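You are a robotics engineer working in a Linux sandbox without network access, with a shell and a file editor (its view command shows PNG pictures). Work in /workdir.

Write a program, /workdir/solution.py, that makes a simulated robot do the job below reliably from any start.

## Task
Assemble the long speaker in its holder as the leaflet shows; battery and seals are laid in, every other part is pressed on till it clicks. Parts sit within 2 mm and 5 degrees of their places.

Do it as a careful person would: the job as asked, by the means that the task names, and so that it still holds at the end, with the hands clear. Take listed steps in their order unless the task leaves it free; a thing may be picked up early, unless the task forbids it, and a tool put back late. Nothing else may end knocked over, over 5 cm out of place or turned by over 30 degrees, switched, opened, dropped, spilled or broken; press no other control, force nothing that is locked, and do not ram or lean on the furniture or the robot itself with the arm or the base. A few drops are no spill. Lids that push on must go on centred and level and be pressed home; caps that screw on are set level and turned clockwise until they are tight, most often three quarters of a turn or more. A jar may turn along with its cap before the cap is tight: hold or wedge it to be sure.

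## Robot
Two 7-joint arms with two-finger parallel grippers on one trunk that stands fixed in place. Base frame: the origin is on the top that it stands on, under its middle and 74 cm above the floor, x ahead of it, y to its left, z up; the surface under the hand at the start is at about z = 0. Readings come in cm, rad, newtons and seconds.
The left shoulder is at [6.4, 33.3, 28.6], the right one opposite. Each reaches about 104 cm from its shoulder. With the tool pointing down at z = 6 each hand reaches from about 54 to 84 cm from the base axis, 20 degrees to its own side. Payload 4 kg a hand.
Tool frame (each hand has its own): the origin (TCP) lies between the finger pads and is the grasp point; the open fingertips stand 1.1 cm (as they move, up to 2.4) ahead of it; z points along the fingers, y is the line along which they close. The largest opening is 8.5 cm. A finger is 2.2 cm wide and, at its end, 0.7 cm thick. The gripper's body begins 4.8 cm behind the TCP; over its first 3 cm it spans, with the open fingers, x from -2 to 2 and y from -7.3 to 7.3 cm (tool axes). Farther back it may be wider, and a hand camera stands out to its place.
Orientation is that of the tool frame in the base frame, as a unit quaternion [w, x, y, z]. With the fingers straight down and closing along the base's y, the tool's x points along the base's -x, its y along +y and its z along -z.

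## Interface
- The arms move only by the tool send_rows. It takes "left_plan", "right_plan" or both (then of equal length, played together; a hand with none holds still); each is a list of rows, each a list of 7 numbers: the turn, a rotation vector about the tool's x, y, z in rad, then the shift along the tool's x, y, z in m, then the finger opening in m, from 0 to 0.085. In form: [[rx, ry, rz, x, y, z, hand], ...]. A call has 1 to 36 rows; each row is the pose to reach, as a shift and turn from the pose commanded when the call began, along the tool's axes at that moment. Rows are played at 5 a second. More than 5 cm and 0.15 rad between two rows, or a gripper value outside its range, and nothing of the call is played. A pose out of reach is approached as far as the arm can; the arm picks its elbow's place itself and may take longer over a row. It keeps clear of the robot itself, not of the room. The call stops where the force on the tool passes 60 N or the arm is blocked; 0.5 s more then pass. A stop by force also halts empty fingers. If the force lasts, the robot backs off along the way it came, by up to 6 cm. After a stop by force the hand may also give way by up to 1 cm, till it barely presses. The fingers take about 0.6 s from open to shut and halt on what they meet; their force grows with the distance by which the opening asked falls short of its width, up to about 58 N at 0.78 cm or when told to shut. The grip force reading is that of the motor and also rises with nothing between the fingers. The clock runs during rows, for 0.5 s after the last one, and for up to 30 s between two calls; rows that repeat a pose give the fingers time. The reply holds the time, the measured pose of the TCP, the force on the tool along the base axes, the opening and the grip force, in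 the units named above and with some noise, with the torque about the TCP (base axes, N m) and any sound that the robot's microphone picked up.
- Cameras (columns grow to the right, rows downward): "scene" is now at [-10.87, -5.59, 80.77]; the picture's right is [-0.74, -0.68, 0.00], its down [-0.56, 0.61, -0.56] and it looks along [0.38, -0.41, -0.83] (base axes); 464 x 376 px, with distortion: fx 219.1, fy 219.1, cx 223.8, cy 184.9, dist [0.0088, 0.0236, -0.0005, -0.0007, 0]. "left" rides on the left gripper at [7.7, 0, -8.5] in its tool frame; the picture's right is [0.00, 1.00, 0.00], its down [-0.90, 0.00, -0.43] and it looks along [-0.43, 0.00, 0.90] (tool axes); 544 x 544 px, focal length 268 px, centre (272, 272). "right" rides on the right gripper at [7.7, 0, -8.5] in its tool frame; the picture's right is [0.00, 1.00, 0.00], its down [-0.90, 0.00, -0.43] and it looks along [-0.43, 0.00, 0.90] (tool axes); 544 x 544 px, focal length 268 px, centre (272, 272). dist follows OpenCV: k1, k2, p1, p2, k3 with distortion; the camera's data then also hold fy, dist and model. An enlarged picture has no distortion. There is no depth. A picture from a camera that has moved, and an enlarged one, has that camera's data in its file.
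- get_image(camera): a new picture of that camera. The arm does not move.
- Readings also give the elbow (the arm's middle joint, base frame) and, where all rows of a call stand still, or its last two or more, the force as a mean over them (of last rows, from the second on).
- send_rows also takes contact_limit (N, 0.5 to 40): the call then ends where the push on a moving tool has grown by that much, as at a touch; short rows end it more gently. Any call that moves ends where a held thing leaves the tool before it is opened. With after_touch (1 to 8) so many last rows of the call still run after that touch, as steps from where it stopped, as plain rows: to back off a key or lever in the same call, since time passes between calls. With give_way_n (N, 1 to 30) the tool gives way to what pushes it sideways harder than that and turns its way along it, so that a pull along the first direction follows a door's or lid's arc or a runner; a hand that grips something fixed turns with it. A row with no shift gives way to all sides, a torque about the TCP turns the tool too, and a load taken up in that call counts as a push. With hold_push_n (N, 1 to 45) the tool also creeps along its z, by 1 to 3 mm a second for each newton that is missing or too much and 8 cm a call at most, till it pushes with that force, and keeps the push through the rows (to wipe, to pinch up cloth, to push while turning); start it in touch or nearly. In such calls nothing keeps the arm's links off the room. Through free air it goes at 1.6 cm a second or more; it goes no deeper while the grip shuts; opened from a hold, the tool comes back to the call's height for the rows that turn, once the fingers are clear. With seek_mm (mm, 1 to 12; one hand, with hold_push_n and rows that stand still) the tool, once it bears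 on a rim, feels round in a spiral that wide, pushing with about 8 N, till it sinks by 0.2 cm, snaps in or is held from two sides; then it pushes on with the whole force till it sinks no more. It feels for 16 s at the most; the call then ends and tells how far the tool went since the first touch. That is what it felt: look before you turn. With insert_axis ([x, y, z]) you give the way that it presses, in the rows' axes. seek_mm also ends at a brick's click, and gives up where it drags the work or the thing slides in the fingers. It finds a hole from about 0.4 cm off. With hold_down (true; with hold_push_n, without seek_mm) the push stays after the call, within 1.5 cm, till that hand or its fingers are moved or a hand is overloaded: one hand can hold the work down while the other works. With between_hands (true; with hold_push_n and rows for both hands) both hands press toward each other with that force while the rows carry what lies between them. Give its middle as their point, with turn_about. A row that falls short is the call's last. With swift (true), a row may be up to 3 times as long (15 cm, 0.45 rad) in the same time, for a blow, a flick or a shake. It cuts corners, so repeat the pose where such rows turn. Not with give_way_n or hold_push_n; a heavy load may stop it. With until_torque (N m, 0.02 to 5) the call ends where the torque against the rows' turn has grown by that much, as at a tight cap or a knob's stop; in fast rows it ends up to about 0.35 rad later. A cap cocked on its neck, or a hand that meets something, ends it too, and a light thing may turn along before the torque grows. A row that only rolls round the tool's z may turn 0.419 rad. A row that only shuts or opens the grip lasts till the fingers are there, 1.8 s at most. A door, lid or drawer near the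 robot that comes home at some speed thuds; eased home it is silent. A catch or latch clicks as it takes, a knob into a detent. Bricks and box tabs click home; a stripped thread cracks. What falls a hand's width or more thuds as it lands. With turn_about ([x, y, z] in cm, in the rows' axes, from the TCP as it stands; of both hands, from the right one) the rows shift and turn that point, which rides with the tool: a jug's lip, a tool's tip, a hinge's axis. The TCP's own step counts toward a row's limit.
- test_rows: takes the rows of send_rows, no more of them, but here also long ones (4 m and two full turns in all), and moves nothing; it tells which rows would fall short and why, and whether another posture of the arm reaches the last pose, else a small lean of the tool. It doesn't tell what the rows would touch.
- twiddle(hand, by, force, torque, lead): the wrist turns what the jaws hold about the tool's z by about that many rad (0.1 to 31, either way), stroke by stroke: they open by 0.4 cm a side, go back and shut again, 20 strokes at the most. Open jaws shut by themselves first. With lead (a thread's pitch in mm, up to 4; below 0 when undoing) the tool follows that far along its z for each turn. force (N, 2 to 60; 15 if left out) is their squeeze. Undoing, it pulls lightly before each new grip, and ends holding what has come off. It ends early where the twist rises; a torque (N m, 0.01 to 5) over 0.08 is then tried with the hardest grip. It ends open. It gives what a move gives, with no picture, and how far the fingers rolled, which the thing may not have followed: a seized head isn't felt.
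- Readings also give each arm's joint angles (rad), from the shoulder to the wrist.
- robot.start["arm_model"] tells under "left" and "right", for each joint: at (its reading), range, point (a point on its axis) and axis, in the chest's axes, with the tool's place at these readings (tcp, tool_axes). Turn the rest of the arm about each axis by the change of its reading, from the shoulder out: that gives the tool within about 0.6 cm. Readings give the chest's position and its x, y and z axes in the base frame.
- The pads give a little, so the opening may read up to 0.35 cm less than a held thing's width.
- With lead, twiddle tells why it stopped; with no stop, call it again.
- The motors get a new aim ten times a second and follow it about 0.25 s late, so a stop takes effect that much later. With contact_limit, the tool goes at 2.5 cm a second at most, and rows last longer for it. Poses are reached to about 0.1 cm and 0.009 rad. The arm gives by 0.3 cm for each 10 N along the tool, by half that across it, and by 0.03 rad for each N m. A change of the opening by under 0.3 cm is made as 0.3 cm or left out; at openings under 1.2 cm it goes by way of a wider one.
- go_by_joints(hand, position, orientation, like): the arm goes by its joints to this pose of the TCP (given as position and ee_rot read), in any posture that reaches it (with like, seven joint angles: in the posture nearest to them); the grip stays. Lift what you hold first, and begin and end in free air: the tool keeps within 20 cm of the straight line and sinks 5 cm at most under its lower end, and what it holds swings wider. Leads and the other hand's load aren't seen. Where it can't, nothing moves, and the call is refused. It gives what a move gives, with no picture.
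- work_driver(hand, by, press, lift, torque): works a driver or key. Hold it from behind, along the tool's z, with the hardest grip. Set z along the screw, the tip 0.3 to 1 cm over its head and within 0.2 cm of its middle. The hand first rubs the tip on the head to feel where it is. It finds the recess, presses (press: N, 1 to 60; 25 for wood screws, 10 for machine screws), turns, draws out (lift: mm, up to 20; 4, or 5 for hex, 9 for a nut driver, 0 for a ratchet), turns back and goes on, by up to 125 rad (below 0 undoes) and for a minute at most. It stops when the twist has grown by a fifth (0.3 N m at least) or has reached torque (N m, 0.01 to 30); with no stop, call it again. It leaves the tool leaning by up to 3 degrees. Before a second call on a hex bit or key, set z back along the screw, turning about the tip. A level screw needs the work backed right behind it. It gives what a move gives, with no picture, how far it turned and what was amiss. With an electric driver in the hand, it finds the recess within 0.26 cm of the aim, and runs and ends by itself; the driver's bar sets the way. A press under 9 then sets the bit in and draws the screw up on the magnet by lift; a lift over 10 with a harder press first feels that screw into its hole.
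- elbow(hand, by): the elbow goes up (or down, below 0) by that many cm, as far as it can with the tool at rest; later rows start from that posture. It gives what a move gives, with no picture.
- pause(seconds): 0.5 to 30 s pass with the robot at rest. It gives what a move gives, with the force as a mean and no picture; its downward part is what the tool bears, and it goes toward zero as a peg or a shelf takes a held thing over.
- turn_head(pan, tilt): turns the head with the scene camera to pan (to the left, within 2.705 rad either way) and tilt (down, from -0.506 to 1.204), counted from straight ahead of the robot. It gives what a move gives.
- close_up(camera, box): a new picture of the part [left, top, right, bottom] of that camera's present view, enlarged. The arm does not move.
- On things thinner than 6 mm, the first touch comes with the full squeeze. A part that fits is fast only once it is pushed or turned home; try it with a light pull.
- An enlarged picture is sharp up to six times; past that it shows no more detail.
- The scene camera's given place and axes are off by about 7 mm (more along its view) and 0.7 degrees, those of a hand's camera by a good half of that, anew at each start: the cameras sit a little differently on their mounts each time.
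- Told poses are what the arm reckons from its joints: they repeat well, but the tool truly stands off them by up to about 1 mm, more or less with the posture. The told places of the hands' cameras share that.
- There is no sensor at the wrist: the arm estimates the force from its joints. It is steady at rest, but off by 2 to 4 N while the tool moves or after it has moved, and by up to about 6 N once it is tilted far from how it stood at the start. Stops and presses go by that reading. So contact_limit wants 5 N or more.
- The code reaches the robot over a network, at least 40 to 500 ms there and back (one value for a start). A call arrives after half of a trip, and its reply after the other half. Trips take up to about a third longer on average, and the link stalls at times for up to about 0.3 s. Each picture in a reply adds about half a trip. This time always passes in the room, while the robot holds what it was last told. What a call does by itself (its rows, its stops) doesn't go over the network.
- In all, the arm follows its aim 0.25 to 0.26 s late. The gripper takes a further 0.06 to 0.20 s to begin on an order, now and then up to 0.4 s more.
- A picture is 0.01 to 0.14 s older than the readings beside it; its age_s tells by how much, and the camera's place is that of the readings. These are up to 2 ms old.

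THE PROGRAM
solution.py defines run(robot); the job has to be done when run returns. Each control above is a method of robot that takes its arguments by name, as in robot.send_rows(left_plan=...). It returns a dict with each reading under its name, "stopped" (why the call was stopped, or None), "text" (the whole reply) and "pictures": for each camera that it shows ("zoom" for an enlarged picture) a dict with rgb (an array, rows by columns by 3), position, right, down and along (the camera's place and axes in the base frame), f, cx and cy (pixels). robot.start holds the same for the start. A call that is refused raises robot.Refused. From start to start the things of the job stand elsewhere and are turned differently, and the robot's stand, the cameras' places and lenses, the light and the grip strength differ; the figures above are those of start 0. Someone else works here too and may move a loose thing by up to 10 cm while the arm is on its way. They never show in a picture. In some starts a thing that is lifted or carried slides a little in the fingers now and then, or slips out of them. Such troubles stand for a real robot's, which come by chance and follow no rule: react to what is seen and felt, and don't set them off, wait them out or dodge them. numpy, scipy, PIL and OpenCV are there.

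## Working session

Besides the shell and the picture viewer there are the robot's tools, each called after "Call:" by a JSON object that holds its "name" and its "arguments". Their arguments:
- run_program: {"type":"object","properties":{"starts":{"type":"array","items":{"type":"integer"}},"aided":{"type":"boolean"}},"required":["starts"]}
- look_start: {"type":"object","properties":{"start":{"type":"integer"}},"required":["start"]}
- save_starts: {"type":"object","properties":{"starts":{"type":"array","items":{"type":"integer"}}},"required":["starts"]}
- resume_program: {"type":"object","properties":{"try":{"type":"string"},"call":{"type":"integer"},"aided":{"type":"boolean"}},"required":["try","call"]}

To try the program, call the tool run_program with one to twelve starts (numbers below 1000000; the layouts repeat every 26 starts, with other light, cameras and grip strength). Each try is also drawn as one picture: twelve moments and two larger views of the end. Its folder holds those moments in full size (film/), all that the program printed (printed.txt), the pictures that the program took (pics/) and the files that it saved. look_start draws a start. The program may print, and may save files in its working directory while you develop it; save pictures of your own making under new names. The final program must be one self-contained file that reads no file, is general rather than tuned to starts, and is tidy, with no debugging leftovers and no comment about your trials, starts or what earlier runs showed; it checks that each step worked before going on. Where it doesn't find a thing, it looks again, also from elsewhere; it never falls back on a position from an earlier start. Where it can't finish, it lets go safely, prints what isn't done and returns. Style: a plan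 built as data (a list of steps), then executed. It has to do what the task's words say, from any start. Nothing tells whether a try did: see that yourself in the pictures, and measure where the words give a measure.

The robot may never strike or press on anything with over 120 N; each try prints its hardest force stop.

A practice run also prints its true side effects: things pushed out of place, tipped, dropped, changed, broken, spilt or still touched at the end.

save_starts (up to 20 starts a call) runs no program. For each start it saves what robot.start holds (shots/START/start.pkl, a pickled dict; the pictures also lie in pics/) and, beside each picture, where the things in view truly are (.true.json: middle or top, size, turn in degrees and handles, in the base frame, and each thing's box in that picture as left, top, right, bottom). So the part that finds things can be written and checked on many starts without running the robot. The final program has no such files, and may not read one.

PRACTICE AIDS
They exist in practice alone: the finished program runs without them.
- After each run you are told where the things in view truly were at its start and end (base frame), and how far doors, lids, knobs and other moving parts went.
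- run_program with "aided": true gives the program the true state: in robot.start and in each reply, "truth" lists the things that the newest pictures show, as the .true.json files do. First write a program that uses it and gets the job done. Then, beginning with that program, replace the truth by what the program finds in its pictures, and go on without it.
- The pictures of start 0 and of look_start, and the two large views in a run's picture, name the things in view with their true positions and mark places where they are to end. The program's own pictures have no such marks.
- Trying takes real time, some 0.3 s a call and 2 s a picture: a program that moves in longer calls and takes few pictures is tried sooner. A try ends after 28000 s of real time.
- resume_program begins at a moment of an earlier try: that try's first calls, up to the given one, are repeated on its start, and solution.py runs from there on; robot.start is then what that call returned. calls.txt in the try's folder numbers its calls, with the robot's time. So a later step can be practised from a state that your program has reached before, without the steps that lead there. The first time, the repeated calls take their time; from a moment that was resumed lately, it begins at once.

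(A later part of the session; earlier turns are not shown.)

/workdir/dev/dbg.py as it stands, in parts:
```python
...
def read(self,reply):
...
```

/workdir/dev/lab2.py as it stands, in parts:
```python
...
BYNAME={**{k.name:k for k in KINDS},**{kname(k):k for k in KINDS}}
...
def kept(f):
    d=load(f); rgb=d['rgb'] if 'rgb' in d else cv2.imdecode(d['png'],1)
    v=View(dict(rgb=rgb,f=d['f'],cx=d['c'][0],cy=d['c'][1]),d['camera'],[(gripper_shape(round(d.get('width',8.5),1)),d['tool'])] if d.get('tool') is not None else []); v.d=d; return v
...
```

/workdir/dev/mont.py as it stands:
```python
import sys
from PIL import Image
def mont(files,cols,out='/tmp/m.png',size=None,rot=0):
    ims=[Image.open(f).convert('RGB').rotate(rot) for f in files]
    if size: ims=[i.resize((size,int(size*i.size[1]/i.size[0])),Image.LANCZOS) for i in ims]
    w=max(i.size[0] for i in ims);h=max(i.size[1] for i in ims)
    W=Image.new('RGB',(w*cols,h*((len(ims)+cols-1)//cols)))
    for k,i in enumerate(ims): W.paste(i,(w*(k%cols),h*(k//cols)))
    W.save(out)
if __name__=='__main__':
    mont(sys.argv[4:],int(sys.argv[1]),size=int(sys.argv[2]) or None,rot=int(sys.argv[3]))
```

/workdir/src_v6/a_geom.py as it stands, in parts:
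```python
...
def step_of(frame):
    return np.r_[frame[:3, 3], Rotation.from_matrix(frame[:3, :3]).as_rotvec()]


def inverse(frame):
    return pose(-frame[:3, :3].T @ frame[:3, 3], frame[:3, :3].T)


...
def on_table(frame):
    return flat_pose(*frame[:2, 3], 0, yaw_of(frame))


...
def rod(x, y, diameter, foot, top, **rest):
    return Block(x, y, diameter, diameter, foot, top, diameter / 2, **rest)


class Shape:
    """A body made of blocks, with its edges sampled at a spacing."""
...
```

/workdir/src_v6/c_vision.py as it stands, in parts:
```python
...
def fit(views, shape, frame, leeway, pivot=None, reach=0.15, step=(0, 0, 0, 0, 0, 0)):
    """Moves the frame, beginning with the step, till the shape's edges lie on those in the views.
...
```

```bash
cd /workdir; cat > dev/t40.py <<'E'
exec(open('/workdir/dev/lab2.py').read())
k=BYNAME[sys.argv[1]]; R=[]
for run in sorted(glob.glob('runs/06[04]_*')):
    fs=sorted(glob.glob(run+f'/*_sight_held_{sys.argv[1]}.pkl'))
    if len(fs)<2: continue
    out=[]
    for f in fs[-2:]:
        v=kept(f); d=v.d; pads=d['pivot']
        a=fit([v],k.shape,d['before'],(0.05,0.03,0.03,0.01,0.03,0.02),pads)
        out.append(step_of(inverse(pads)@a.frame@inverse(d['before'])@pads)); out.append(a.match)
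    R.append(np.r_[out[0],out[2]]); print(run[5:],out[0][:5].round(2),'%.2f'%out[1],out[2][:5].round(3),'%.2f'%out[3])
print(np.mean(R,0),np.std(R,0),sep='\n')
E
python dev/t40.py knob; python dev/t40.py button | tail -2; python dev/t40.py bass_disc | tail -2;  python dev/t40.py driver | tail -2; python dev/t40.py module | tail -2; python dev/t40.py clip | tail -2; grep -n "def fit" -A42 src/c_vision.py
```

```text
060_start100 [ 0.05 -0.02  0.06 -0.01  0.03] 0.50 [ 0.019 -0.029  0.025  0.    -0.038] 0.50
060_start127 [-0.02 -0.04  0.03  0.   -0.03] 0.46 [-0.035  0.001  0.026  0.001 -0.023] 0.49
060_start76 [0.02 0.02 0.06 0.01 0.01] 0.58 [-0.052 -0.046  0.045 -0.001 -0.057] 0.61
060_start77 [ 0.01  0.04  0.04 -0.    0.02] 0.46 [ 0.005  0.028  0.052  0.002 -0.092] 0.57
060_start78 [ 0.01 -0.04  0.03 -0.   -0.02] 0.53 [-0.055 -0.016  0.049  0.    -0.049] 0.52
060_start83 [-0.03 -0.02  0.08  0.    0.02] 0.64 [ 0.01  -0.006  0.061  0.004  0.01 ] 0.69
060_start94 [0.06 0.02 0.08 0.   0.02] 0.55 [ 0.024 -0.023  0.043 -0.011  0.03 ] 0.51
060_start99 [ 0.01 -0.02  0.08  0.   -0.02] 0.62 [-0.042  0.019  0.051 -0.    -0.033] 0.54
064_start102 [-0.02 -0.01  0.06 -0.    0.01] 0.53 [-0.046  0.01   0.067 -0.001 -0.03 ] 0.51
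064_start103 [ 0.02 -0.01  0.06  0.   -0.02] 0.51 [-0.026 -0.037  0.003 -0.003 -0.012] 0.48
064_start90 [-0.01 -0.05  0.01 -0.   -0.02] 0.41 [ 0.011  0.004  0.012 -0.    -0.016] 0.43
064_start91 [-0.03 -0.    0.1   0.   -0.05] 0.66 [-0.059  0.031  0.058 -0.002 -0.048] 0.62
064_start92 [-0.07  0.02  0.02 -0.   -0.02] 0.66 [-0.048  0.007  0.026 -0.001 -0.018] 0.64
064_start93 [ 0.04 -0.02  0.06 -0.   -0.01] 0.50 [ 0.004 -0.028  0.036 -0.004 -0.029] 0.47
064_start95 [ 0.01 -0.01  0.06 -0.01 -0.02] 0.45 [-0.023 -0.039  0.022 -0.001 -0.011] 0.45
064_start96 [-0.   -0.04  0.04 -0.   -0.02] 0.52 [-0.054 -0.003  0.058  0.002 -0.033] 0.60
064_start97 [-0.07  0.07  0.03 -0.   -0.04] 0.58 [-0.033  0.022  0.058  0.    -0.065] 0.66
064_start98 [-0.05  0.01  0.03 -0.   -0.  ] 0.55 [ 0.024  0.001  0.017  0.003 -0.013] 0.55
[-0.003 -0.006  0.051 -0.001 -0.008  0.    -0.021 -0.006  0.039 -0.001 -0.029 -0.   ]
[0.037 0.03  0.023 0.004 0.023 0.002 0.03  0.023 0.019 0.003 0.027 0.001]
[ 0.028  0.005  0.03  -0.    -0.028  0.     0.008 -0.001 -0.009 -0.001 -0.012  0.   ]
[0.022 0.023 0.022 0.003 0.021 0.001 0.032 0.023 0.023 0.002 0.013 0.002]
[ 0.009 -0.022  0.039  0.    -0.001 -0.001 -0.02  -0.004  0.016  0.    -0.005  0.   ]
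[0.024 0.03  0.024 0.002 0.004 0.002 0.027 0.021 0.019 0.003 0.005 0.001]
[ 0.002 -0.008  0.02   0.001  0.     0.     0.007  0.     0.015 -0.    -0.001 -0.001]
[0.029 0.03  0.021 0.003 0.006 0.001 0.024 0.024 0.023 0.003 0.005 0.002]
[ 0.018  0.012  0.033  0.001  0.007  0.004 -0.012 -0.003  0.028  0.     0.    -0.001]
[0.034 0.028 0.014 0.003 0.014 0.008 0.033 0.02  0.018 0.005 0.017 0.006]
[ 0.009  0.003  0.022 -0.001 -0.012  0.001 -0.01   0.003 -0.006 -0.001  0.015 -0.001]
[0.034 0.033 0.018 0.003 0.015 0.007 0.027 0.023 0.025 0.003 0.013 0.005]
159:def fit(views, shape, frame, leeway, pivot=None, reach=0.15, step=(0, 0, 0, 0, 0, 0)):
160-    """Moves the frame, beginning with the step, till the shape's edges lie on those in the views.
161-
162-    The leeway tells how far it is likely to move along and about the pivot's axes.
163-    """
164-    pivot = frame if pivot is None else pivot
165-    held, stiffness = inverse(pivot) @ frame, np.diag(1 / np.maximum(leeway, 1e-5) ** 2)
166-    step, match = np.array(step, float), 0.0
167-    for width in np.geomspace(reach, 0.02, 5).tolist() + [0.02]:
168-        now = pivot @ nudge(step)
169-        rows = np.vstack([edge_rows(view, shape, now @ held, now, width) for view in views])
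170-        if len(rows) < 12:
171-            return Fit(frame, 0.0)
172-        slopes, gaps, scales, weights = rows[:, :6], rows[:, 6], rows[:, 7], rows[:, 8]
173-        change = np.zeros(6)
174-        for _ in range(4):
175-            trust = weights / (1 + ((gaps - slopes @ change) / scales) ** 2) * 40 / len(rows) / (scales / 2) ** 2
176-            change = np.linalg.solve((slopes.T * trust) @ slopes + stiffness, (slopes.T * trust) @ gaps - stiffness @ step)
177-        step, match = step + change, weights.mean()
178-    return Fit(pivot @ nudge(step) @ held, match)
179-
180-
181-def edge_rows(view, shape, frame, pivot, width):
182-    """For each edge point: its slopes by a step of the pivot, its gap, the gap's scale and a weight."""
183-    points, pixels, normals = view.edges(shape, frame)
184-    if len(points) < 3:
185-        return np.zeros((0, 9))
186-    pixel_size = view.depth(points) / view.focal
187-    reach = max(width / np.median(pixel_size), 1.0)
188-    gaps, weights = view.nearest_edges(pixels, normals, reach)
189-    outward = ((pixels - view.centre) * normals).sum(1) / view.focal
190-    slopes = np.c_[normals, -outward] @ view.camera[:3, :3].T @ pivot[:3, :3]
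191-    return np.c_[slopes, np.cross(carry(inverse(pivot), points), slopes), gaps * pixel_size, reach * pixel_size, weights]
```

```bash
cd /workdir; cat > dev/t41.py <<'E'
exec(open('/workdir/dev/lab2.py').read())
from multiprocessing import Pool
V=[kept(sorted(glob.glob(run+'/*_sight_held_knob.pkl'))[-1]) for run in sorted(glob.glob('runs/06[04]_*')+glob.glob('runs/055_*'))]
def f(p):
    D,H,b,t=p; sh=Shape(0.05, rod(0, 0, D, 0, H, bevel=b, colour="black")); R=[]
    for v in V:
        d=v.d; pads=d['pivot']; a=fit([v],sh,d['before'],(0.05,0.03,0.03,0.01,t,0.02),pads)
        s=step_of(inverse(pads)@a.frame@inverse(d['before'])@pads)
        base=(inverse(pads)@a.frame)[:3,3]-(inverse(pads)@d['before'])[:3,3]
        R.append(np.r_[s[[0,1,2,4]],base[0],a.match])
    return p,np.mean(R,0),np.std(R,0)
with Pool(4) as P:
    for r in P.map(f,[(1.97,1.5,.1,.03),(1.97,1.5,.1,.01),(1.97,1.45,.1,.03),(1.97,1.5,.2,.03),(1.97,1.5,.15,.03),(1.9,1.5,.1,.03),(2.0,1.5,.15,.03),(1.97,1.4,.05,.03),(1.97,1.6,.2,.03),(1.97,1.5,.05,.03),(1.97,1.5,0,.03),(1.9,1.45,.1,.03)]): print(*r)
E
python dev/t41.py; python dev/raw.py 4 400 runs/064_start91/144 runs/064_start92/$(ls runs/064_start92 | grep sight_held_knob.pkl | tail -1 | cut -c1-3) runs/064_start97/$(ls runs/064_start97 | grep sight_held_knob.pkl | tail -1 | cut -c1-3) runs/064_start90/$(ls runs/064_start90 | grep sight_held_knob.pkl | tail -1 | cut -c1-3) 2>&1 | tail -3; cat dev/raw.py
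```

```text
(1.97, 1.5, 0.1, 0.03) [-0.022 -0.008  0.04  -0.031 -0.047  0.539] [0.027 0.022 0.019 0.024 0.039 0.07 ]
(1.97, 1.5, 0.1, 0.01) [-0.006 -0.008  0.029 -0.006 -0.011  0.506] [0.027 0.02  0.019 0.007 0.031 0.068]
(1.97, 1.45, 0.1, 0.03) [-0.055 -0.013  0.042 -0.037 -0.085  0.623] [0.03  0.027 0.018 0.019 0.035 0.041]
(1.97, 1.5, 0.2, 0.03) [-0.005 -0.013 -0.02  -0.006 -0.01   0.72 ] [0.034 0.028 0.023 0.014 0.035 0.032]
(1.97, 1.5, 0.15, 0.03) [-0.044 -0.014  0.046 -0.04  -0.076  0.711] [0.042 0.028 0.028 0.022 0.043 0.039]
(1.9, 1.5, 0.1, 0.03) [-0.001 -0.011 -0.01  -0.022 -0.019  0.626] [0.032 0.026 0.021 0.021 0.04  0.027]
(2.0, 1.5, 0.15, 0.03) [-0.045 -0.012  0.056 -0.068 -0.098  0.634] [0.033 0.023 0.019 0.046 0.051 0.079]
(1.97, 1.4, 0.05, 0.03) [-0.072 -0.012  0.044 -0.024 -0.092  0.592] [0.031 0.026 0.021 0.015 0.03  0.055]
(1.97, 1.6, 0.2, 0.03) [-0.018 -0.013  0.061 -0.074 -0.076  0.659] [0.029 0.026 0.017 0.028 0.044 0.064]
(1.97, 1.5, 0.05, 0.03) [ 0.014 -0.008  0.028 -0.01   0.006  0.465] [0.028 0.014 0.017 0.022 0.039 0.044]
(1.97, 1.5, 0, 0.03) [ 0.027 -0.005  0.025 -0.001  0.026  0.434] [0.029 0.011 0.012 0.032 0.052 0.044]
(1.9, 1.45, 0.1, 0.03) [ 0.007 -0.009 -0.055 -0.017 -0.006  0.606] [0.025 0.025 0.015 0.017 0.03  0.026]
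    f=glob.glob('/workdir/runs/'+f+'*.pkl')[0] if not f.endswith('.pkl') else f
      ~~~~~~~~~~~~~~~~~~~~~~~~~~~~~~~~~~~~~^^^
IndexError: list index out of range
# raw.py cols size files.pkl... : kept pictures without overlay -> /tmp/m.png
import sys,pickle,cv2,os,numpy as np,glob
from PIL import Image
fs=[]
for k,f in enumerate(sys.argv[3:]):
    f=glob.glob('/workdir/runs/'+f+'*.pkl')[0] if not f.endswith('.pkl') else f
    rgb=cv2.imdecode(pickle.load(open(f,'rb'))['png'],1); Image.fromarray((255*(rgb/255.)**.6).astype(np.uint8)).save(f'/tmp/r{k}.png'); fs.append(f'/tmp/r{k}.png')
os.system(f'python /workdir/dev/mont.py {sys.argv[1]} {sys.argv[2]} 0 '+' '.join(fs))
```

```bash
cd /workdir; nproc; sed -n '/^class Block/,/^class Shape/p' src/a_geom.py; cat > dev/t41.py <<'E'
exec(open('/workdir/dev/lab2.py').read())
from multiprocessing import Pool
name=sys.argv[1]; runs=sorted(glob.glob('runs/06[04]_*')+glob.glob('runs/055_*'))
V=[kept(sorted(glob.glob(run+f'/*_sight_held_{name}.pkl'))[-1]) for run in runs]
W=[kept(sorted(glob.glob(run+f'/*_inspect_{name}.pkl'))[-1]) for run in runs]
def f(p):
    D,H,b=p; sh=Shape(0.05, rod(0, 0, D, 0, H, bevel=b)); R=[]; Q=[]
    for v in V:
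        d=v.d; pads=d['pivot']; a=fit([v],sh,d['before'],(0.05,0.03,0.03,0.01,.03,0.02),pads)
        s=step_of(inverse(pads)@a.frame@inverse(d['before'])@pads)
        base=(inverse(pads)@a.frame)[:3,3]-(inverse(pads)@d['before'])[:3,3]
        R.append(np.r_[s[[0,1,2,4]],base[0],a.match])
    for v in W:
        a=fit([v],sh,on_table(v.d['frame']),(.2,.2,.05,.002,.002,.01)); Q.append((a.frame[2,3],a.match))
    return p,np.mean(R,0),np.std(R,0),np.mean(Q,0)
with Pool(8) as P:
    for r in sorted(P.map(f,list(product(*eval(sys.argv[2])))),key=lambda r:-r[1][-1]-r[3][-1])[:10]: print(*r)
E
python dev/t41.py knob "[(1.94,1.97,2.0),(1.45,1.5,1.55),(.17,.2,.25,.3)]"; python dev/t41.py button "[(1.37,1.4,1.43),(1.05,1.1,1.15),(.08,.12,.16,.2)]"
```

```text
2
class Block:
    """An upright prism over a rectangle with round corners; holes are blocks taken out of it."""
    x: float
    y: float
    length: float
    width: float
    foot: float
    top: float
    corner: float = 0.0
    bevel: float = 0.0
    holes: tuple = ()
    edges: str = "top foot side"
    colour: str = ""

    def moved(self, x, y, z):
        return replace(self, x=self.x + x, y=self.y + y, foot=self.foot + z, top=self.top + z,
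                       holes=tuple(hole.moved(x, y, z) for hole in self.holes))

    @property
    def low(self):
        return np.array([self.x - self.length / 2, self.y - self.width / 2, self.foot])

    @property
    def high(self):
        return np.array([self.x + self.length / 2, self.y + self.width / 2, self.top])

    def outside(self, points):
        """How far points lie outside the outline, seen from above."""
        a = np.abs(points[..., 0] - self.x) - self.length / 2 + self.corner
        b = np.abs(points[..., 1] - self.y) - self.width / 2 + self.corner
        side = np.hypot(np.maximum(a, 0), np.maximum(b, 0)) + np.minimum(np.maximum(a, b), 0) - self.corner
        for hole in self.holes:
            side = np.maximum(side, -hole.outside(points))
        return side

    def distance(self, points):
        side = self.outside(points)
        level = np.maximum(self.foot - points[..., 2], points[..., 2] - self.top)
        return np.hypot(np.maximum(side, 0), np.maximum(level, 0)) + np.minimum(np.maximum(side, level), 0)

    def hides(self, eye, points, grow=-0.02):
        """Which of the points the block hides from the eye."""
        rays = eye - points + 1e-9
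        a, b = (self.low - grow - points) / rays, (self.high + grow - points) / rays
        enter = np.maximum(np.minimum(a, b).max(1), 0.004)
        leave = np.minimum(np.maximum(a, b).min(1), 1.0)
        hidden = enter < leave
        along = enter[hidden, None] + (leave - enter)[hidden, None] * np.linspace(0.01, 0.99, 7)
        inner = points[hidden, None] + along[..., None] * rays[hidden, None]
        hidden[hidden] = (self.outside(inner) < grow).any(1)
        return hidden

    def outline(self, spacing):
        """Points round the outline, with their outward normals."""
        half = np.array([self.length, self.width]) / 2 - self.corner
        corners = half * np.array([[1, 1], [-1, 1], [-1, -1], [1, -1]])
        points, angles = [], []
        for k in range(4):
            start, end = corners[k - 1], corners[k]
            for t in spread(np.linalg.norm(end - start), spacing):
                points.append(start + (end - start) * t)
                angles.append(k * np.pi / 2)
            for t in spread(self.corner * np.pi / 2, spacing):
                points.append(end)
                angles.append((k + t) * np.pi / 2)
        normals = np.c_[np.cos(angles), np.sin(angles), np.zeros(len(angles))]
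        return np.c_[np.reshape(points, (-1, 2)) + (self.x, self.y), normals[:, 2]] + self.corner * normals, normals

    def skin(self, spacing):
        """Points all over the block's surface."""
        heights = np.linspace(self.foot, self.top, int((self.top - self.foot) / spacing) + 2)
        faces = grid(self.low, self.high, (spacing, spacing, 99))
        return np.vstack([faces[self.outside(faces) <= 0], *(self.outline(spacing)[0] + height * UP for height in heights)])

    def edge_samples(self, spacing, sign=1):
        """Rows of (core point, one face's normal, the other's, radius) along the block's edges."""
        points, normals = self.outline(spacing)
        normals = normals * sign
        rows = []
        for name, level, face in (("top", self.top, UP), ("foot", self.foot, -UP)):
            if name in self.edges:
                core = points + level * UP - self.bevel * (normals + face)
                rows.append(np.c_[core, normals, np.tile(np.r_[face, self.bevel], (len(core), 1))])
        if "side" in self.edges and sign > 0:
            radius, height = max(self.corner, self.bevel), self.top - self.foot - 2 * self.bevel
            for a, b in ((1, 1), (-1, 1), (-1, -1), (1, -1)):
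                x, y = self.x + a * (self.length / 2 - radius), self.y + b * (self.width / 2 - radius)
                for t in spread(height, spacing):
                    rows.append([[x, y, self.foot + self.bevel + t * height, a, 0, 0, 0, b, 0, radius]])
        rows += [hole.edge_samples(spacing, -1) for hole in self.holes]
        return np.vstack(rows) if rows else np.zeros((0, 10))


def spread(length, spacing):
    count = int(length / spacing + 0.4321)
    return (np.arange(count) + 0.5) / max(count, 1)


def grid(low, high, spacing):
    """Points that fill a box up to its sides, no farther apart than the spacing."""
    counts = np.ceil((high - low) / spacing).astype(int) + 1
    return np.stack(np.meshgrid(*map(np.linspace, low, high, counts)), axis=-1).reshape(-1, 3)


def rod(x, y, diameter, foot, top, **rest):
    return Block(x, y, diameter, diameter, foot, top, diameter / 2, **rest)


class Shape:
(1.94, 1.55, 0.2) [ 0.003 -0.013 -0.003  0.009  0.01   0.726] [0.034 0.028 0.021 0.014 0.036 0.032] [0.021 0.706]
(1.97, 1.5, 0.2) [-0.005 -0.013 -0.02  -0.006 -0.01   0.72 ] [0.034 0.028 0.023 0.014 0.035 0.032] [0.025 0.71 ]
(1.94, 1.5, 0.17) [ 0.    -0.013 -0.028  0.011  0.009  0.724] [0.033 0.028 0.023 0.013 0.033 0.032] [0.036 0.704]
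(1.97, 1.55, 0.25) [ 0.018 -0.013 -0.029  0.003  0.02   0.715] [0.035 0.028 0.024 0.013 0.036 0.033] [0.045 0.712]
(2.0, 1.55, 0.25) [-0.017 -0.014  0.024 -0.025 -0.037  0.713] [0.038 0.028 0.023 0.017 0.042 0.034] [-0.048  0.71 ]
(2.0, 1.45, 0.17) [-0.043 -0.013  0.013 -0.033 -0.069  0.715] [0.036 0.028 0.024 0.016 0.037 0.033] [-0.044  0.706]
(1.94, 1.55, 0.17) [-0.017 -0.013  0.031 -0.016 -0.03   0.718] [0.04  0.027 0.026 0.02  0.043 0.036] [-0.026  0.704]
(1.97, 1.45, 0.17) [-0.008 -0.013 -0.044 -0.006 -0.013  0.712] [0.032 0.028 0.027 0.014 0.032 0.033] [0.039 0.708]
(1.97, 1.5, 0.17) [-0.032 -0.013  0.024 -0.021 -0.049  0.721] [0.037 0.028 0.023 0.017 0.04  0.032] [-0.024  0.697]
(2.0, 1.5, 0.2) [-0.039 -0.014  0.033 -0.035 -0.067  0.712] [0.038 0.028 0.024 0.018 0.041 0.035] [-0.059  0.705]
(1.4, 1.15, 0.16) [ 0.059 -0.004 -0.05   0.023  0.073  0.762] [0.025 0.023 0.026 0.018 0.025 0.036] [0.067 0.759]
(1.43, 1.15, 0.16) [ 0.029 -0.003 -0.014 -0.007  0.024  0.777] [0.027 0.023 0.026 0.012 0.03  0.03 ] [-0.098  0.738]
(1.43, 1.1, 0.16) [ 0.051 -0.003 -0.065  0.003  0.053  0.735] [0.024 0.023 0.026 0.02  0.025 0.053] [-0.009  0.703]
(1.43, 1.15, 0.2) [ 0.066 -0.004 -0.062  0.01   0.072  0.74 ] [0.026 0.023 0.026 0.019 0.026 0.049] [-0.001  0.692]
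(1.37, 1.15, 0.16) [ 0.082 -0.005 -0.087  0.052  0.115  0.666] [0.039 0.023 0.03  0.027 0.047 0.085] [0.21  0.691]
(1.4, 1.1, 0.08) [ 0.01  -0.003 -0.007 -0.013  0.002  0.643] [0.028 0.022 0.021 0.014 0.03  0.031] [-0.023  0.666]
(1.4, 1.1, 0.16) [ 0.058 -0.005 -0.079  0.032  0.079  0.609] [0.042 0.022 0.03  0.023 0.049 0.101] [0.12  0.693]
(1.43, 1.05, 0.08) [-0.007 -0.    -0.013 -0.011 -0.014  0.636] [0.027 0.022 0.022 0.01  0.027 0.036] [-0.091  0.66 ]
(1.4, 1.15, 0.12) [ 0.024 -0.003 -0.003 -0.005  0.021  0.634] [0.026 0.022 0.022 0.017 0.03  0.028] [-0.022  0.661]
(1.4, 1.15, 0.2) [ 0.075 -0.005 -0.08   0.037  0.099  0.616] [0.043 0.023 0.032 0.025 0.052 0.093] [0.113 0.678]
```

```bash
cd /workdir; python dev/t41.py button "[(1.38,1.4,1.42),(1.15,1.2,1.25),(.13,.15,.18,.21,.25)]"; python dev/t41.py knob "[(1.92,1.95,1.98),(1.55,1.6),(.2,.24,.28,.32)]"
```

```text
(1.4, 1.25, 0.21) [ 0.061 -0.003 -0.008  0.019  0.074  0.786] [0.027 0.024 0.028 0.012 0.03  0.029] [0.006 0.771]
(1.4, 1.15, 0.13) [ 0.032 -0.003 -0.018  0.008  0.037  0.781] [0.028 0.023 0.025 0.013 0.031 0.031] [-0.002  0.769]
(1.4, 1.2, 0.15) [ 0.024 -0.003  0.021 -0.007  0.02   0.786] [0.029 0.023 0.028 0.014 0.032 0.026] [-0.045  0.762]
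(1.4, 1.2, 0.18) [ 0.054 -0.003 -0.022  0.02   0.067  0.779] [0.025 0.024 0.022 0.013 0.028 0.031] [0.026 0.769]
(1.42, 1.2, 0.18) [ 0.033 -0.003  0.006 -0.005  0.03   0.786] [0.028 0.023 0.029 0.013 0.03  0.026] [-0.089  0.757]
(1.42, 1.25, 0.21) [ 0.036 -0.003  0.03  -0.014  0.027  0.787] [0.028 0.023 0.029 0.016 0.031 0.025] [-0.109  0.755]
(1.38, 1.25, 0.18) [ 0.052 -0.003  0.007  0.019  0.064  0.787] [0.027 0.023 0.029 0.015 0.032 0.025] [0.045 0.753]
(1.42, 1.15, 0.13) [ 0.008 -0.003  0.019 -0.02  -0.005  0.784] [0.03  0.023 0.028 0.015 0.031 0.026] [-0.116  0.755]
(1.4, 1.15, 0.15) [ 0.047 -0.003 -0.034  0.017  0.058  0.772] [0.024 0.023 0.024 0.016 0.025 0.031] [0.045 0.766]
(1.4, 1.25, 0.18) [ 0.032 -0.003  0.038 -0.02   0.019  0.78 ] [0.029 0.023 0.026 0.017 0.032 0.032] [-0.063  0.758]
(1.98, 1.6, 0.28) [ 0.009 -0.014  0.012 -0.008  0.002  0.718] [0.036 0.028 0.021 0.016 0.041 0.032] [0.001 0.718]
(1.98, 1.55, 0.24) [-0.004 -0.013  0.006 -0.011 -0.013  0.72 ] [0.035 0.028 0.021 0.015 0.038 0.033] [0.    0.715]
(1.92, 1.6, 0.2) [ 0.006 -0.013  0.021  0.003  0.009  0.719] [0.04  0.027 0.025 0.019 0.044 0.034] [0.008 0.714]
(1.95, 1.55, 0.2) [-0.008 -0.013  0.012 -0.002 -0.009  0.725] [0.035 0.028 0.021 0.016 0.039 0.03 ] [-0.     0.706]
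(1.95, 1.6, 0.24) [ 0.006 -0.013  0.018 -0.001  0.006  0.725] [0.037 0.027 0.022 0.017 0.042 0.03 ] [0.002 0.706]
(1.92, 1.55, 0.2) [ 0.026 -0.013 -0.039  0.027  0.048  0.717] [0.034 0.028 0.023 0.012 0.035 0.031] [0.075 0.695]
(1.92, 1.6, 0.24) [ 0.038 -0.013 -0.03   0.031  0.063  0.719] [0.035 0.028 0.021 0.012 0.036 0.032] [0.077 0.693]
(1.95, 1.6, 0.28) [ 0.043 -0.013 -0.04   0.021  0.06   0.71 ] [0.036 0.027 0.024 0.012 0.037 0.034] [0.069 0.696]
(1.95, 1.55, 0.24) [ 0.03  -0.013 -0.049  0.017  0.044  0.708] [0.034 0.028 0.026 0.012 0.035 0.035] [0.067 0.696]
(1.98, 1.55, 0.28) [ 0.032 -0.013 -0.055  0.004  0.035  0.69 ] [0.034 0.028 0.029 0.012 0.034 0.037] [0.063 0.704]
```

```bash
cd /workdir; grep -n "domed" src/*.py; cat src/f_tumbled.py
```

```text
src/b_models.py:45:    A domed one has the same outline either way up, but a rounded top and a flat underside.
src/b_models.py:53:    domed: bool = False
src/b_models.py:160:              ROUND, (Grip(0, ALONG, 1.4, 0.25, 1.05),), tips(0, 0, 1.1, ALONG), domed=True)
src/b_models.py:163:            ROUND, (Grip(0, ALONG, 2.0, 0.4, 1.45),), tips(0, 0, 1.5, ALONG), domed=True)
src/f_tumbled.py:113:    """The frame of a domed part or that turned over: a rounded end is shaded differently at its rim, a flat one is not."""
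src/f_tumbled.py:141:    if kind.domed:
src/h_job.py:660:        in_doubt = step.kind.domed or len(self.failed_holds) % 3 == 0


# ---------------------------------------------------------------- finding a part that has fallen

PATCH, CELLS_PER_RADIUS = 120, 24


def odd_places(view):
    """Places where the view shows unexplained edges that run in more than one direction, each with a strength."""
    field = edge_field(view.tone)
    view.unexplained(np.zeros((1, 1, 2)))
    field *= cv2.erode(view.mask, np.ones((3, 3)))[..., None]
    field *= np.linalg.norm(field, axis=2, keepdims=True)
    amount, bias = (cv2.GaussianBlur(part, (0, 0), 9) for part in (np.linalg.norm(field, axis=2), field))
    strength = amount - np.linalg.norm(bias, axis=2)
    peaks = np.argwhere((strength == cv2.dilate(strength, np.ones((21, 21)))) & (strength > 0.04))
    return [(view.spot_behind(peak[::-1]), strength[tuple(peak)]) for peak in peaks]


def texture(tone):
    """The fine detail of a picture's brightness, which soft shadows leave alone, and its hues."""
    light = tone.mean(2, keepdims=True)
    return np.dstack([1.5 * (light[..., 0] - cv2.GaussianBlur(light, (0, 0), 5)), 2.5 * cv2.GaussianBlur(tone - light, (0, 0), 1.5)])


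def changes(before, view):
    """Which pixels of the view are unlike what an earlier view from the same place shows there."""
    earlier, kernel = sample(before.tone, before.project(view.points_at(3))), np.ones((3, 3))
    pair = texture(view.tone - np.median(view.tone - earlier, axis=(0, 1))), texture(earlier)
    beyond = np.max([np.maximum(a - cv2.dilate(b, kernel), cv2.erode(b, kernel) - a) for a, b in (pair, pair[::-1])], axis=(0, 3))
    return np.float32(cv2.GaussianBlur(beyond.clip(0, 0.15), (0, 0), 1.5) > 0.05)


@cache
def aspects(kind):
    """How a kind looks from all sides: each view's axes, edge points and directions; edges that fall together count once."""
    shape, views, result = kind.shape, [], []
    for polar in np.linspace(0, np.pi, 19 if kind.turns == ROUND else 13):
        count = 1 if kind.turns == ROUND else max(4 * round(6 * np.sin(polar)) // kind.turns, 1)
        views += [turn("z", 2 * np.pi * k / count / kind.turns) @ turn("y", polar) for k in range(count)]
    stride, width = int(0.5 * shape.radius / CELLS_PER_RADIUS / shape.spacing) + 1, shape.radius / CELLS_PER_RADIUS
    for axes in views:
        points, directions = (values[::stride] for values in shape.edges_seen(shape.middle + 22 * axes[:, 2]))
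        points, directions = (points - shape.middle) @ axes, directions @ axes[:, :2]
        lengths, directions = np.linalg.norm(directions, axis=1), unit(directions)
        nearness = np.exp(-((points[:, None, :2] - points[:, :2]) ** 2).sum(2) / (2 * width ** 2))
        crowd = (nearness * (directions @ directions.T) ** 2) @ lengths * stride * shape.spacing / (2.5 * width)
        result.append((axes, points, directions * np.sqrt(lengths / np.maximum(crowd, 1))[:, None]))
    return result


def guesses(view, kind, place):
    """Frames near the place, turned any way, in which the kind's edges are like those in the view; the best first."""
    shape, cell, far, scored = kind.shape, kind.shape.radius / CELLS_PER_RADIUS, np.linalg.norm(view.eye - place), []
    spectra = np.array([pattern_spectrum(points * far / (far - points[:, 2:]) / cell, directions, (PATCH, PATCH))
                        / np.linalg.norm(directions) for _, points, directions in aspects(kind)], np.complex64)
    cells = cell * np.stack(np.meshgrid(*[np.arange(PATCH) - PATCH / 2] * 2, [0]), axis=-1)[:, :, 0]
    view, near = copy(view), np.linalg.norm(cells, axis=2) < shape.radius + 0.5
    view.tone = cv2.GaussianBlur(view.tone, (0, 0), 0.3 * cell * view.focal / view.depth(place))
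    for roll in np.linspace(0, 2 * np.pi, 48, endpoint=False):
        plane = pose(place, facing(view.eye - place) @ turn("z", roll))
        scores = fft.ifft2(edge_spectrum(view, carry(plane, cells)) * spectra).real[:, near]
        scored += [(score.max(), plane, cells[near][score.argmax()], aspect[0]) for score, aspect in zip(scores, aspects(kind))]
    chosen = []
    for _, plane, middle, axes in sorted(scored, key=lambda entry: -entry[0]):
        frame = plane @ pose(middle, axes.T) @ pose(-shape.middle)
        if all(angle_between(twin_like(kind, frame, other), other) > 0.4 for other in chosen):
            chosen.append(frame)
            yield frame


def rested(view, shape, frame):
    """The frame moved along the line of sight to the nearest place where the shape rests on something."""
    middle, skin = carry(frame, shape.middle), carry(frame, shape.skin)
    sight = unit(middle - view.eye)
    steps = np.arange(-7, 0.01, 0.07) / -sight[2] - skin[:, 2].min() / sight[2]
    slim = (skin + (middle - skin) * (1, 1, 0) * 0.12 / shape.radius)[::len(skin) // 300 + 1]
    near = [thing for thing in view.known[1:] if clearance(as_balls(middle + np.outer(steps, sight), shape.radius), [thing]) < 0]
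    free = np.array([clearance(as_balls(slim + step * sight), near) > -0.05 for step in steps])
    return shifted(frame, min(steps[free & ~np.r_[free[1:], False]], key=abs, default=0) * sight)


def squared(kind, frame):
    """The frame turned about the part's middle so that those of its axes that are nearly level are quite so."""
    up = frame[2, :3]
    sizes = np.r_[[np.hypot(*up[:2])] * 2, abs(up[2])] if kind.turns == ROUND else np.abs(up)
    nearly_up = frame[:3, :3] @ unit(up * (sizes > 0.33))
    return turned_about(frame, kind.shape.middle, -np.arccos(min(nearly_up[2], 1)) * facing(nearly_up)[:, 1])


def refined(view, shape, frame):
    """Fits the shape to what lies near the frame, however it is turned, and sets it on what is under it."""
    frame = rested(view, shape, frame)
    for depth, swing in ((0.7, 0.12), (0.05, 0.05)):
        middle = carry(frame, shape.middle)
        leeway, pivot = (0.12, 0.12, depth, swing, swing, swing), pose(middle, facing(view.eye - middle))
        frame = rested(view, shape, find([view], shape, frame, leeway, pivot, max(0.02 * shape.radius, 0.05)).frame)
    return frame


def merit(view, shape, frame):
    """How much more speaks for the shape lying in this frame than against it."""
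    return (view.support(shape, frame)[1] - 0.35).sum() * shape.spacing * min(view.evidence(shape, frame) / 0.4, 1)


def realigned(view, shape, frame, leeway=(0.2, 0.2, 0.1, 0, 0, 0.06)):
    """Fits the shape to what lies near the frame, leaning as it does there."""
    frame = rested(view, shape, frame)
    return find([view], shape, frame, leeway, pose(carry(frame, shape.middle))).frame


def right_way_round(view, kind, frame, likely_up):
    """The frame of a domed part or that turned over: a rounded end is shaded differently at its rim, a flat one is not."""
    shape, sight = kind.shape, unit(view.eye - frame[:3, 3])
    away, facing_eye = sorted((frame, turned_over(kind, frame)), key=lambda way: way[:3, 2] @ sight)
    if facing_eye[:3, 2] @ sight < 0.35:
        return max(away, facing_eye, key=lambda way: way[:3, 2] @ likely_up)
    circle = np.array([turn("z", angle)[:, 0] for angle in np.linspace(0, 2 * np.pi, 96, endpoint=False)])
    rings = np.array([(shape.high[0] - inset) * circle + shape.high[2] * UP for inset in (0.45, 0.35, 0.25, 0.08)])
    tones, places = (values.reshape(4, 16, 6, 3).mean(2) for values in (sample(view.tone, view.project(carry(facing_eye, rings))), rings))
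    uneven = tones - places @ np.linalg.lstsq(places[:3].reshape(-1, 3), tones[:3].reshape(-1, 3), rcond=None)[0]
    return facing_eye if np.median(np.linalg.norm(uneven[3] - uneven[2], axis=1)) > 0.052 else away


def identify(view, kind, place, earlier=None, may_be_hidden=True):
    """The best fit of the kind to what lies near the place, however it lies; a square lie is the likelier one.

    An earlier look, as a view and the frame found in it, has its say too.
    """
    shape = kind.shape
    frames = [recognise(view, kind, place).frame, *(refined(view, shape, frame) for frame in islice(guesses(view, kind, place), 7))]
    frames = sorted(frames, key=lambda frame: -merit(view, shape, frame))[:3]
    frames += [realigned(view, shape, earlier[1])] if earlier else []
    squares = [realigned(view, shape, realigned(view, shape, squared(kind, frame)), (0.05, 0.05, 0.01, 0, 0, 0.02))
               for frame in frames]
    merits = np.array([merit(view, shape, frame) for frame in frames + squares])
    if earlier:
        merits += [merit(earlier[0], shape, realigned(earlier[0], shape, frame)) for frame in frames + squares]
    frame = (frames + squares)[np.argmax(merits * np.repeat([1, 1.2], len(frames)))]
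    frame = min(ways_up(kind, frame), key=tilt_of)
    if kind.domed:
        frame = right_way_round(view, kind, frame, earlier[1][:3, 2] if earlier else UP)
    return Fit(frame, view.evidence(shape, frame) * colours_fit(view, shape, frame, may_be_hidden))
```

```bash
cd /workdir; sed -i 's/sh=Shape(0.05, rod(0, 0, D, 0, H, bevel=b))/sh=Shape(0.05, rod(0, 0, D, 0, H, bevel=b, edges="top side"),rod(0, 0, D, 0, H\/2, bevel=c, edges="foot"))/; s/D,H,b=p/D,H,b,c=p/' dev/t41.py; python dev/t41.py button "[(1.4,),(1.1,1.15,1.2),(.12,.15),(0,.07,.15)]"; python dev/t41.py knob "[(1.96,),(1.5,1.55,1.6),(.2,.24),(0,.1,.2)]"
```

```text
(1.4, 1.15, 0.15, 0.07) [-0.004 -0.002  0.006 -0.005 -0.007  0.79 ] [0.03  0.023 0.028 0.013 0.032 0.025] [-0.033  0.759]
(1.4, 1.2, 0.15, 0.15) [ 0.024 -0.003  0.021 -0.007  0.02   0.786] [0.029 0.023 0.028 0.014 0.032 0.026] [-0.045  0.762]
(1.4, 1.1, 0.15, 0) [-0.024 -0.002 -0.018 -0.001 -0.025  0.791] [0.029 0.023 0.028 0.013 0.033 0.027] [-0.014  0.757]
(1.4, 1.15, 0.15, 0.15) [ 0.047 -0.003 -0.034  0.017  0.058  0.772] [0.024 0.023 0.024 0.016 0.025 0.031] [0.045 0.766]
(1.4, 1.1, 0.15, 0.07) [ 0.019 -0.003 -0.049  0.015  0.028  0.77 ] [0.023 0.023 0.026 0.018 0.026 0.032] [0.059 0.768]
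(1.4, 1.15, 0.15, 0) [-0.039 -0.002  0.042 -0.048 -0.069  0.766] [0.036 0.023 0.025 0.021 0.035 0.054] [-0.083  0.7  ]
(1.4, 1.2, 0.15, 0.07) [-0.009 -0.002  0.051 -0.06  -0.047  0.751] [0.031 0.023 0.023 0.022 0.032 0.076] [-0.092  0.695]
(1.4, 1.1, 0.15, 0.15) [ 0.064 -0.004 -0.084  0.027  0.082  0.662] [0.032 0.022 0.029 0.022 0.038 0.088] [0.115 0.719]
(1.4, 1.2, 0.15, 0) [-0.011 -0.003  0.047 -0.099 -0.072  0.702] [0.032 0.022 0.018 0.04  0.045 0.115] [-0.031  0.607]
(1.4, 1.15, 0.12, 0.15) [ 0.042 -0.004 -0.016  0.001  0.042  0.631] [0.024 0.022 0.019 0.015 0.028 0.031] [0.004 0.667]
(1.96, 1.55, 0.24, 0.2) [-0.006 -0.013 -0.005  0.002 -0.005  0.724] [0.035 0.028 0.022 0.015 0.038 0.031] [0.018 0.708]
(1.96, 1.5, 0.24, 0.1) [-0.044 -0.013 -0.012  0.    -0.044  0.723] [0.034 0.028 0.023 0.015 0.037 0.031] [0.008 0.705]
(1.96, 1.55, 0.2, 0.2) [-0.016 -0.013  0.026 -0.016 -0.028  0.723] [0.042 0.028 0.026 0.019 0.043 0.034] [-0.017  0.703]
(1.96, 1.5, 0.2, 0.2) [ 0.007 -0.013 -0.039  0.003  0.009  0.716] [0.033 0.028 0.025 0.014 0.034 0.032] [0.045 0.706]
(1.96, 1.5, 0.2, 0.1) [-0.052 -0.013  0.019 -0.017 -0.066  0.721] [0.041 0.028 0.027 0.019 0.041 0.034] [-0.03   0.698]
(1.96, 1.6, 0.24, 0.2) [-0.019 -0.013  0.043 -0.035 -0.045  0.708] [0.038 0.028 0.025 0.021 0.046 0.04 ] [-0.042  0.693]
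(1.96, 1.55, 0.24, 0.1) [-0.054 -0.013  0.035 -0.036 -0.082  0.704] [0.038 0.028 0.025 0.02  0.044 0.042] [-0.055  0.688]
(1.96, 1.5, 0.24, 0) [-0.088 -0.013  0.027 -0.038 -0.118  0.696] [0.039 0.028 0.025 0.021 0.043 0.045] [-0.077  0.693]
(1.96, 1.5, 0.24, 0.2) [ 0.014 -0.012 -0.07   0.011  0.022  0.683] [0.032 0.028 0.029 0.014 0.03  0.042] [0.077 0.688]
(1.96, 1.6, 0.2, 0.2) [-0.016 -0.013  0.056 -0.062 -0.064  0.682] [0.032 0.027 0.02  0.025 0.045 0.052] [-0.07  0.67]
```

```bash
cd /workdir; grep -ln "right_way_round\|uneven" dev/*.py; grep -l "IDENT.*\(knob\|button\)" runs/0[4-6]*/log.txt | while read f; do echo $f $(grep -c "IDENT.*\(knob\|button\)" $f) $(grep -A1 "IDENT.*\(knob\|button\)" $f | grep -c truth); done
```

```text
runs/044_start33/log.txt 2 0
runs/044_start34/log.txt 2 0
runs/044_start35/log.txt 6 0
runs/044_start36/log.txt 3 0
runs/044_start37/log.txt 2 0
runs/044_start38/log.txt 3 0
runs/046_start39/log.txt 2 0
runs/046_start40/log.txt 15 0
runs/047_start34/log.txt 16 0
runs/047_start37/log.txt 11 0
runs/051_start61/log.txt 4 0
runs/052_start66/log.txt 3 0
runs/054_start1003/log.txt 21 21
runs/054_start1004/log.txt 10 10
runs/054_start1010/log.txt 2 2
runs/055_start51/log.txt 6 0
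runs/055_start71/log.txt 4 0
runs/058_start1017/log.txt 2 2
runs/058_start1020/log.txt 6 6
runs/060_start76/log.txt 4 0
runs/060_start77/log.txt 15 0
runs/064_start91/log.txt 30 0
runs/064_start96/log.txt 10 0
runs/068_start91/log.txt 4 4
```

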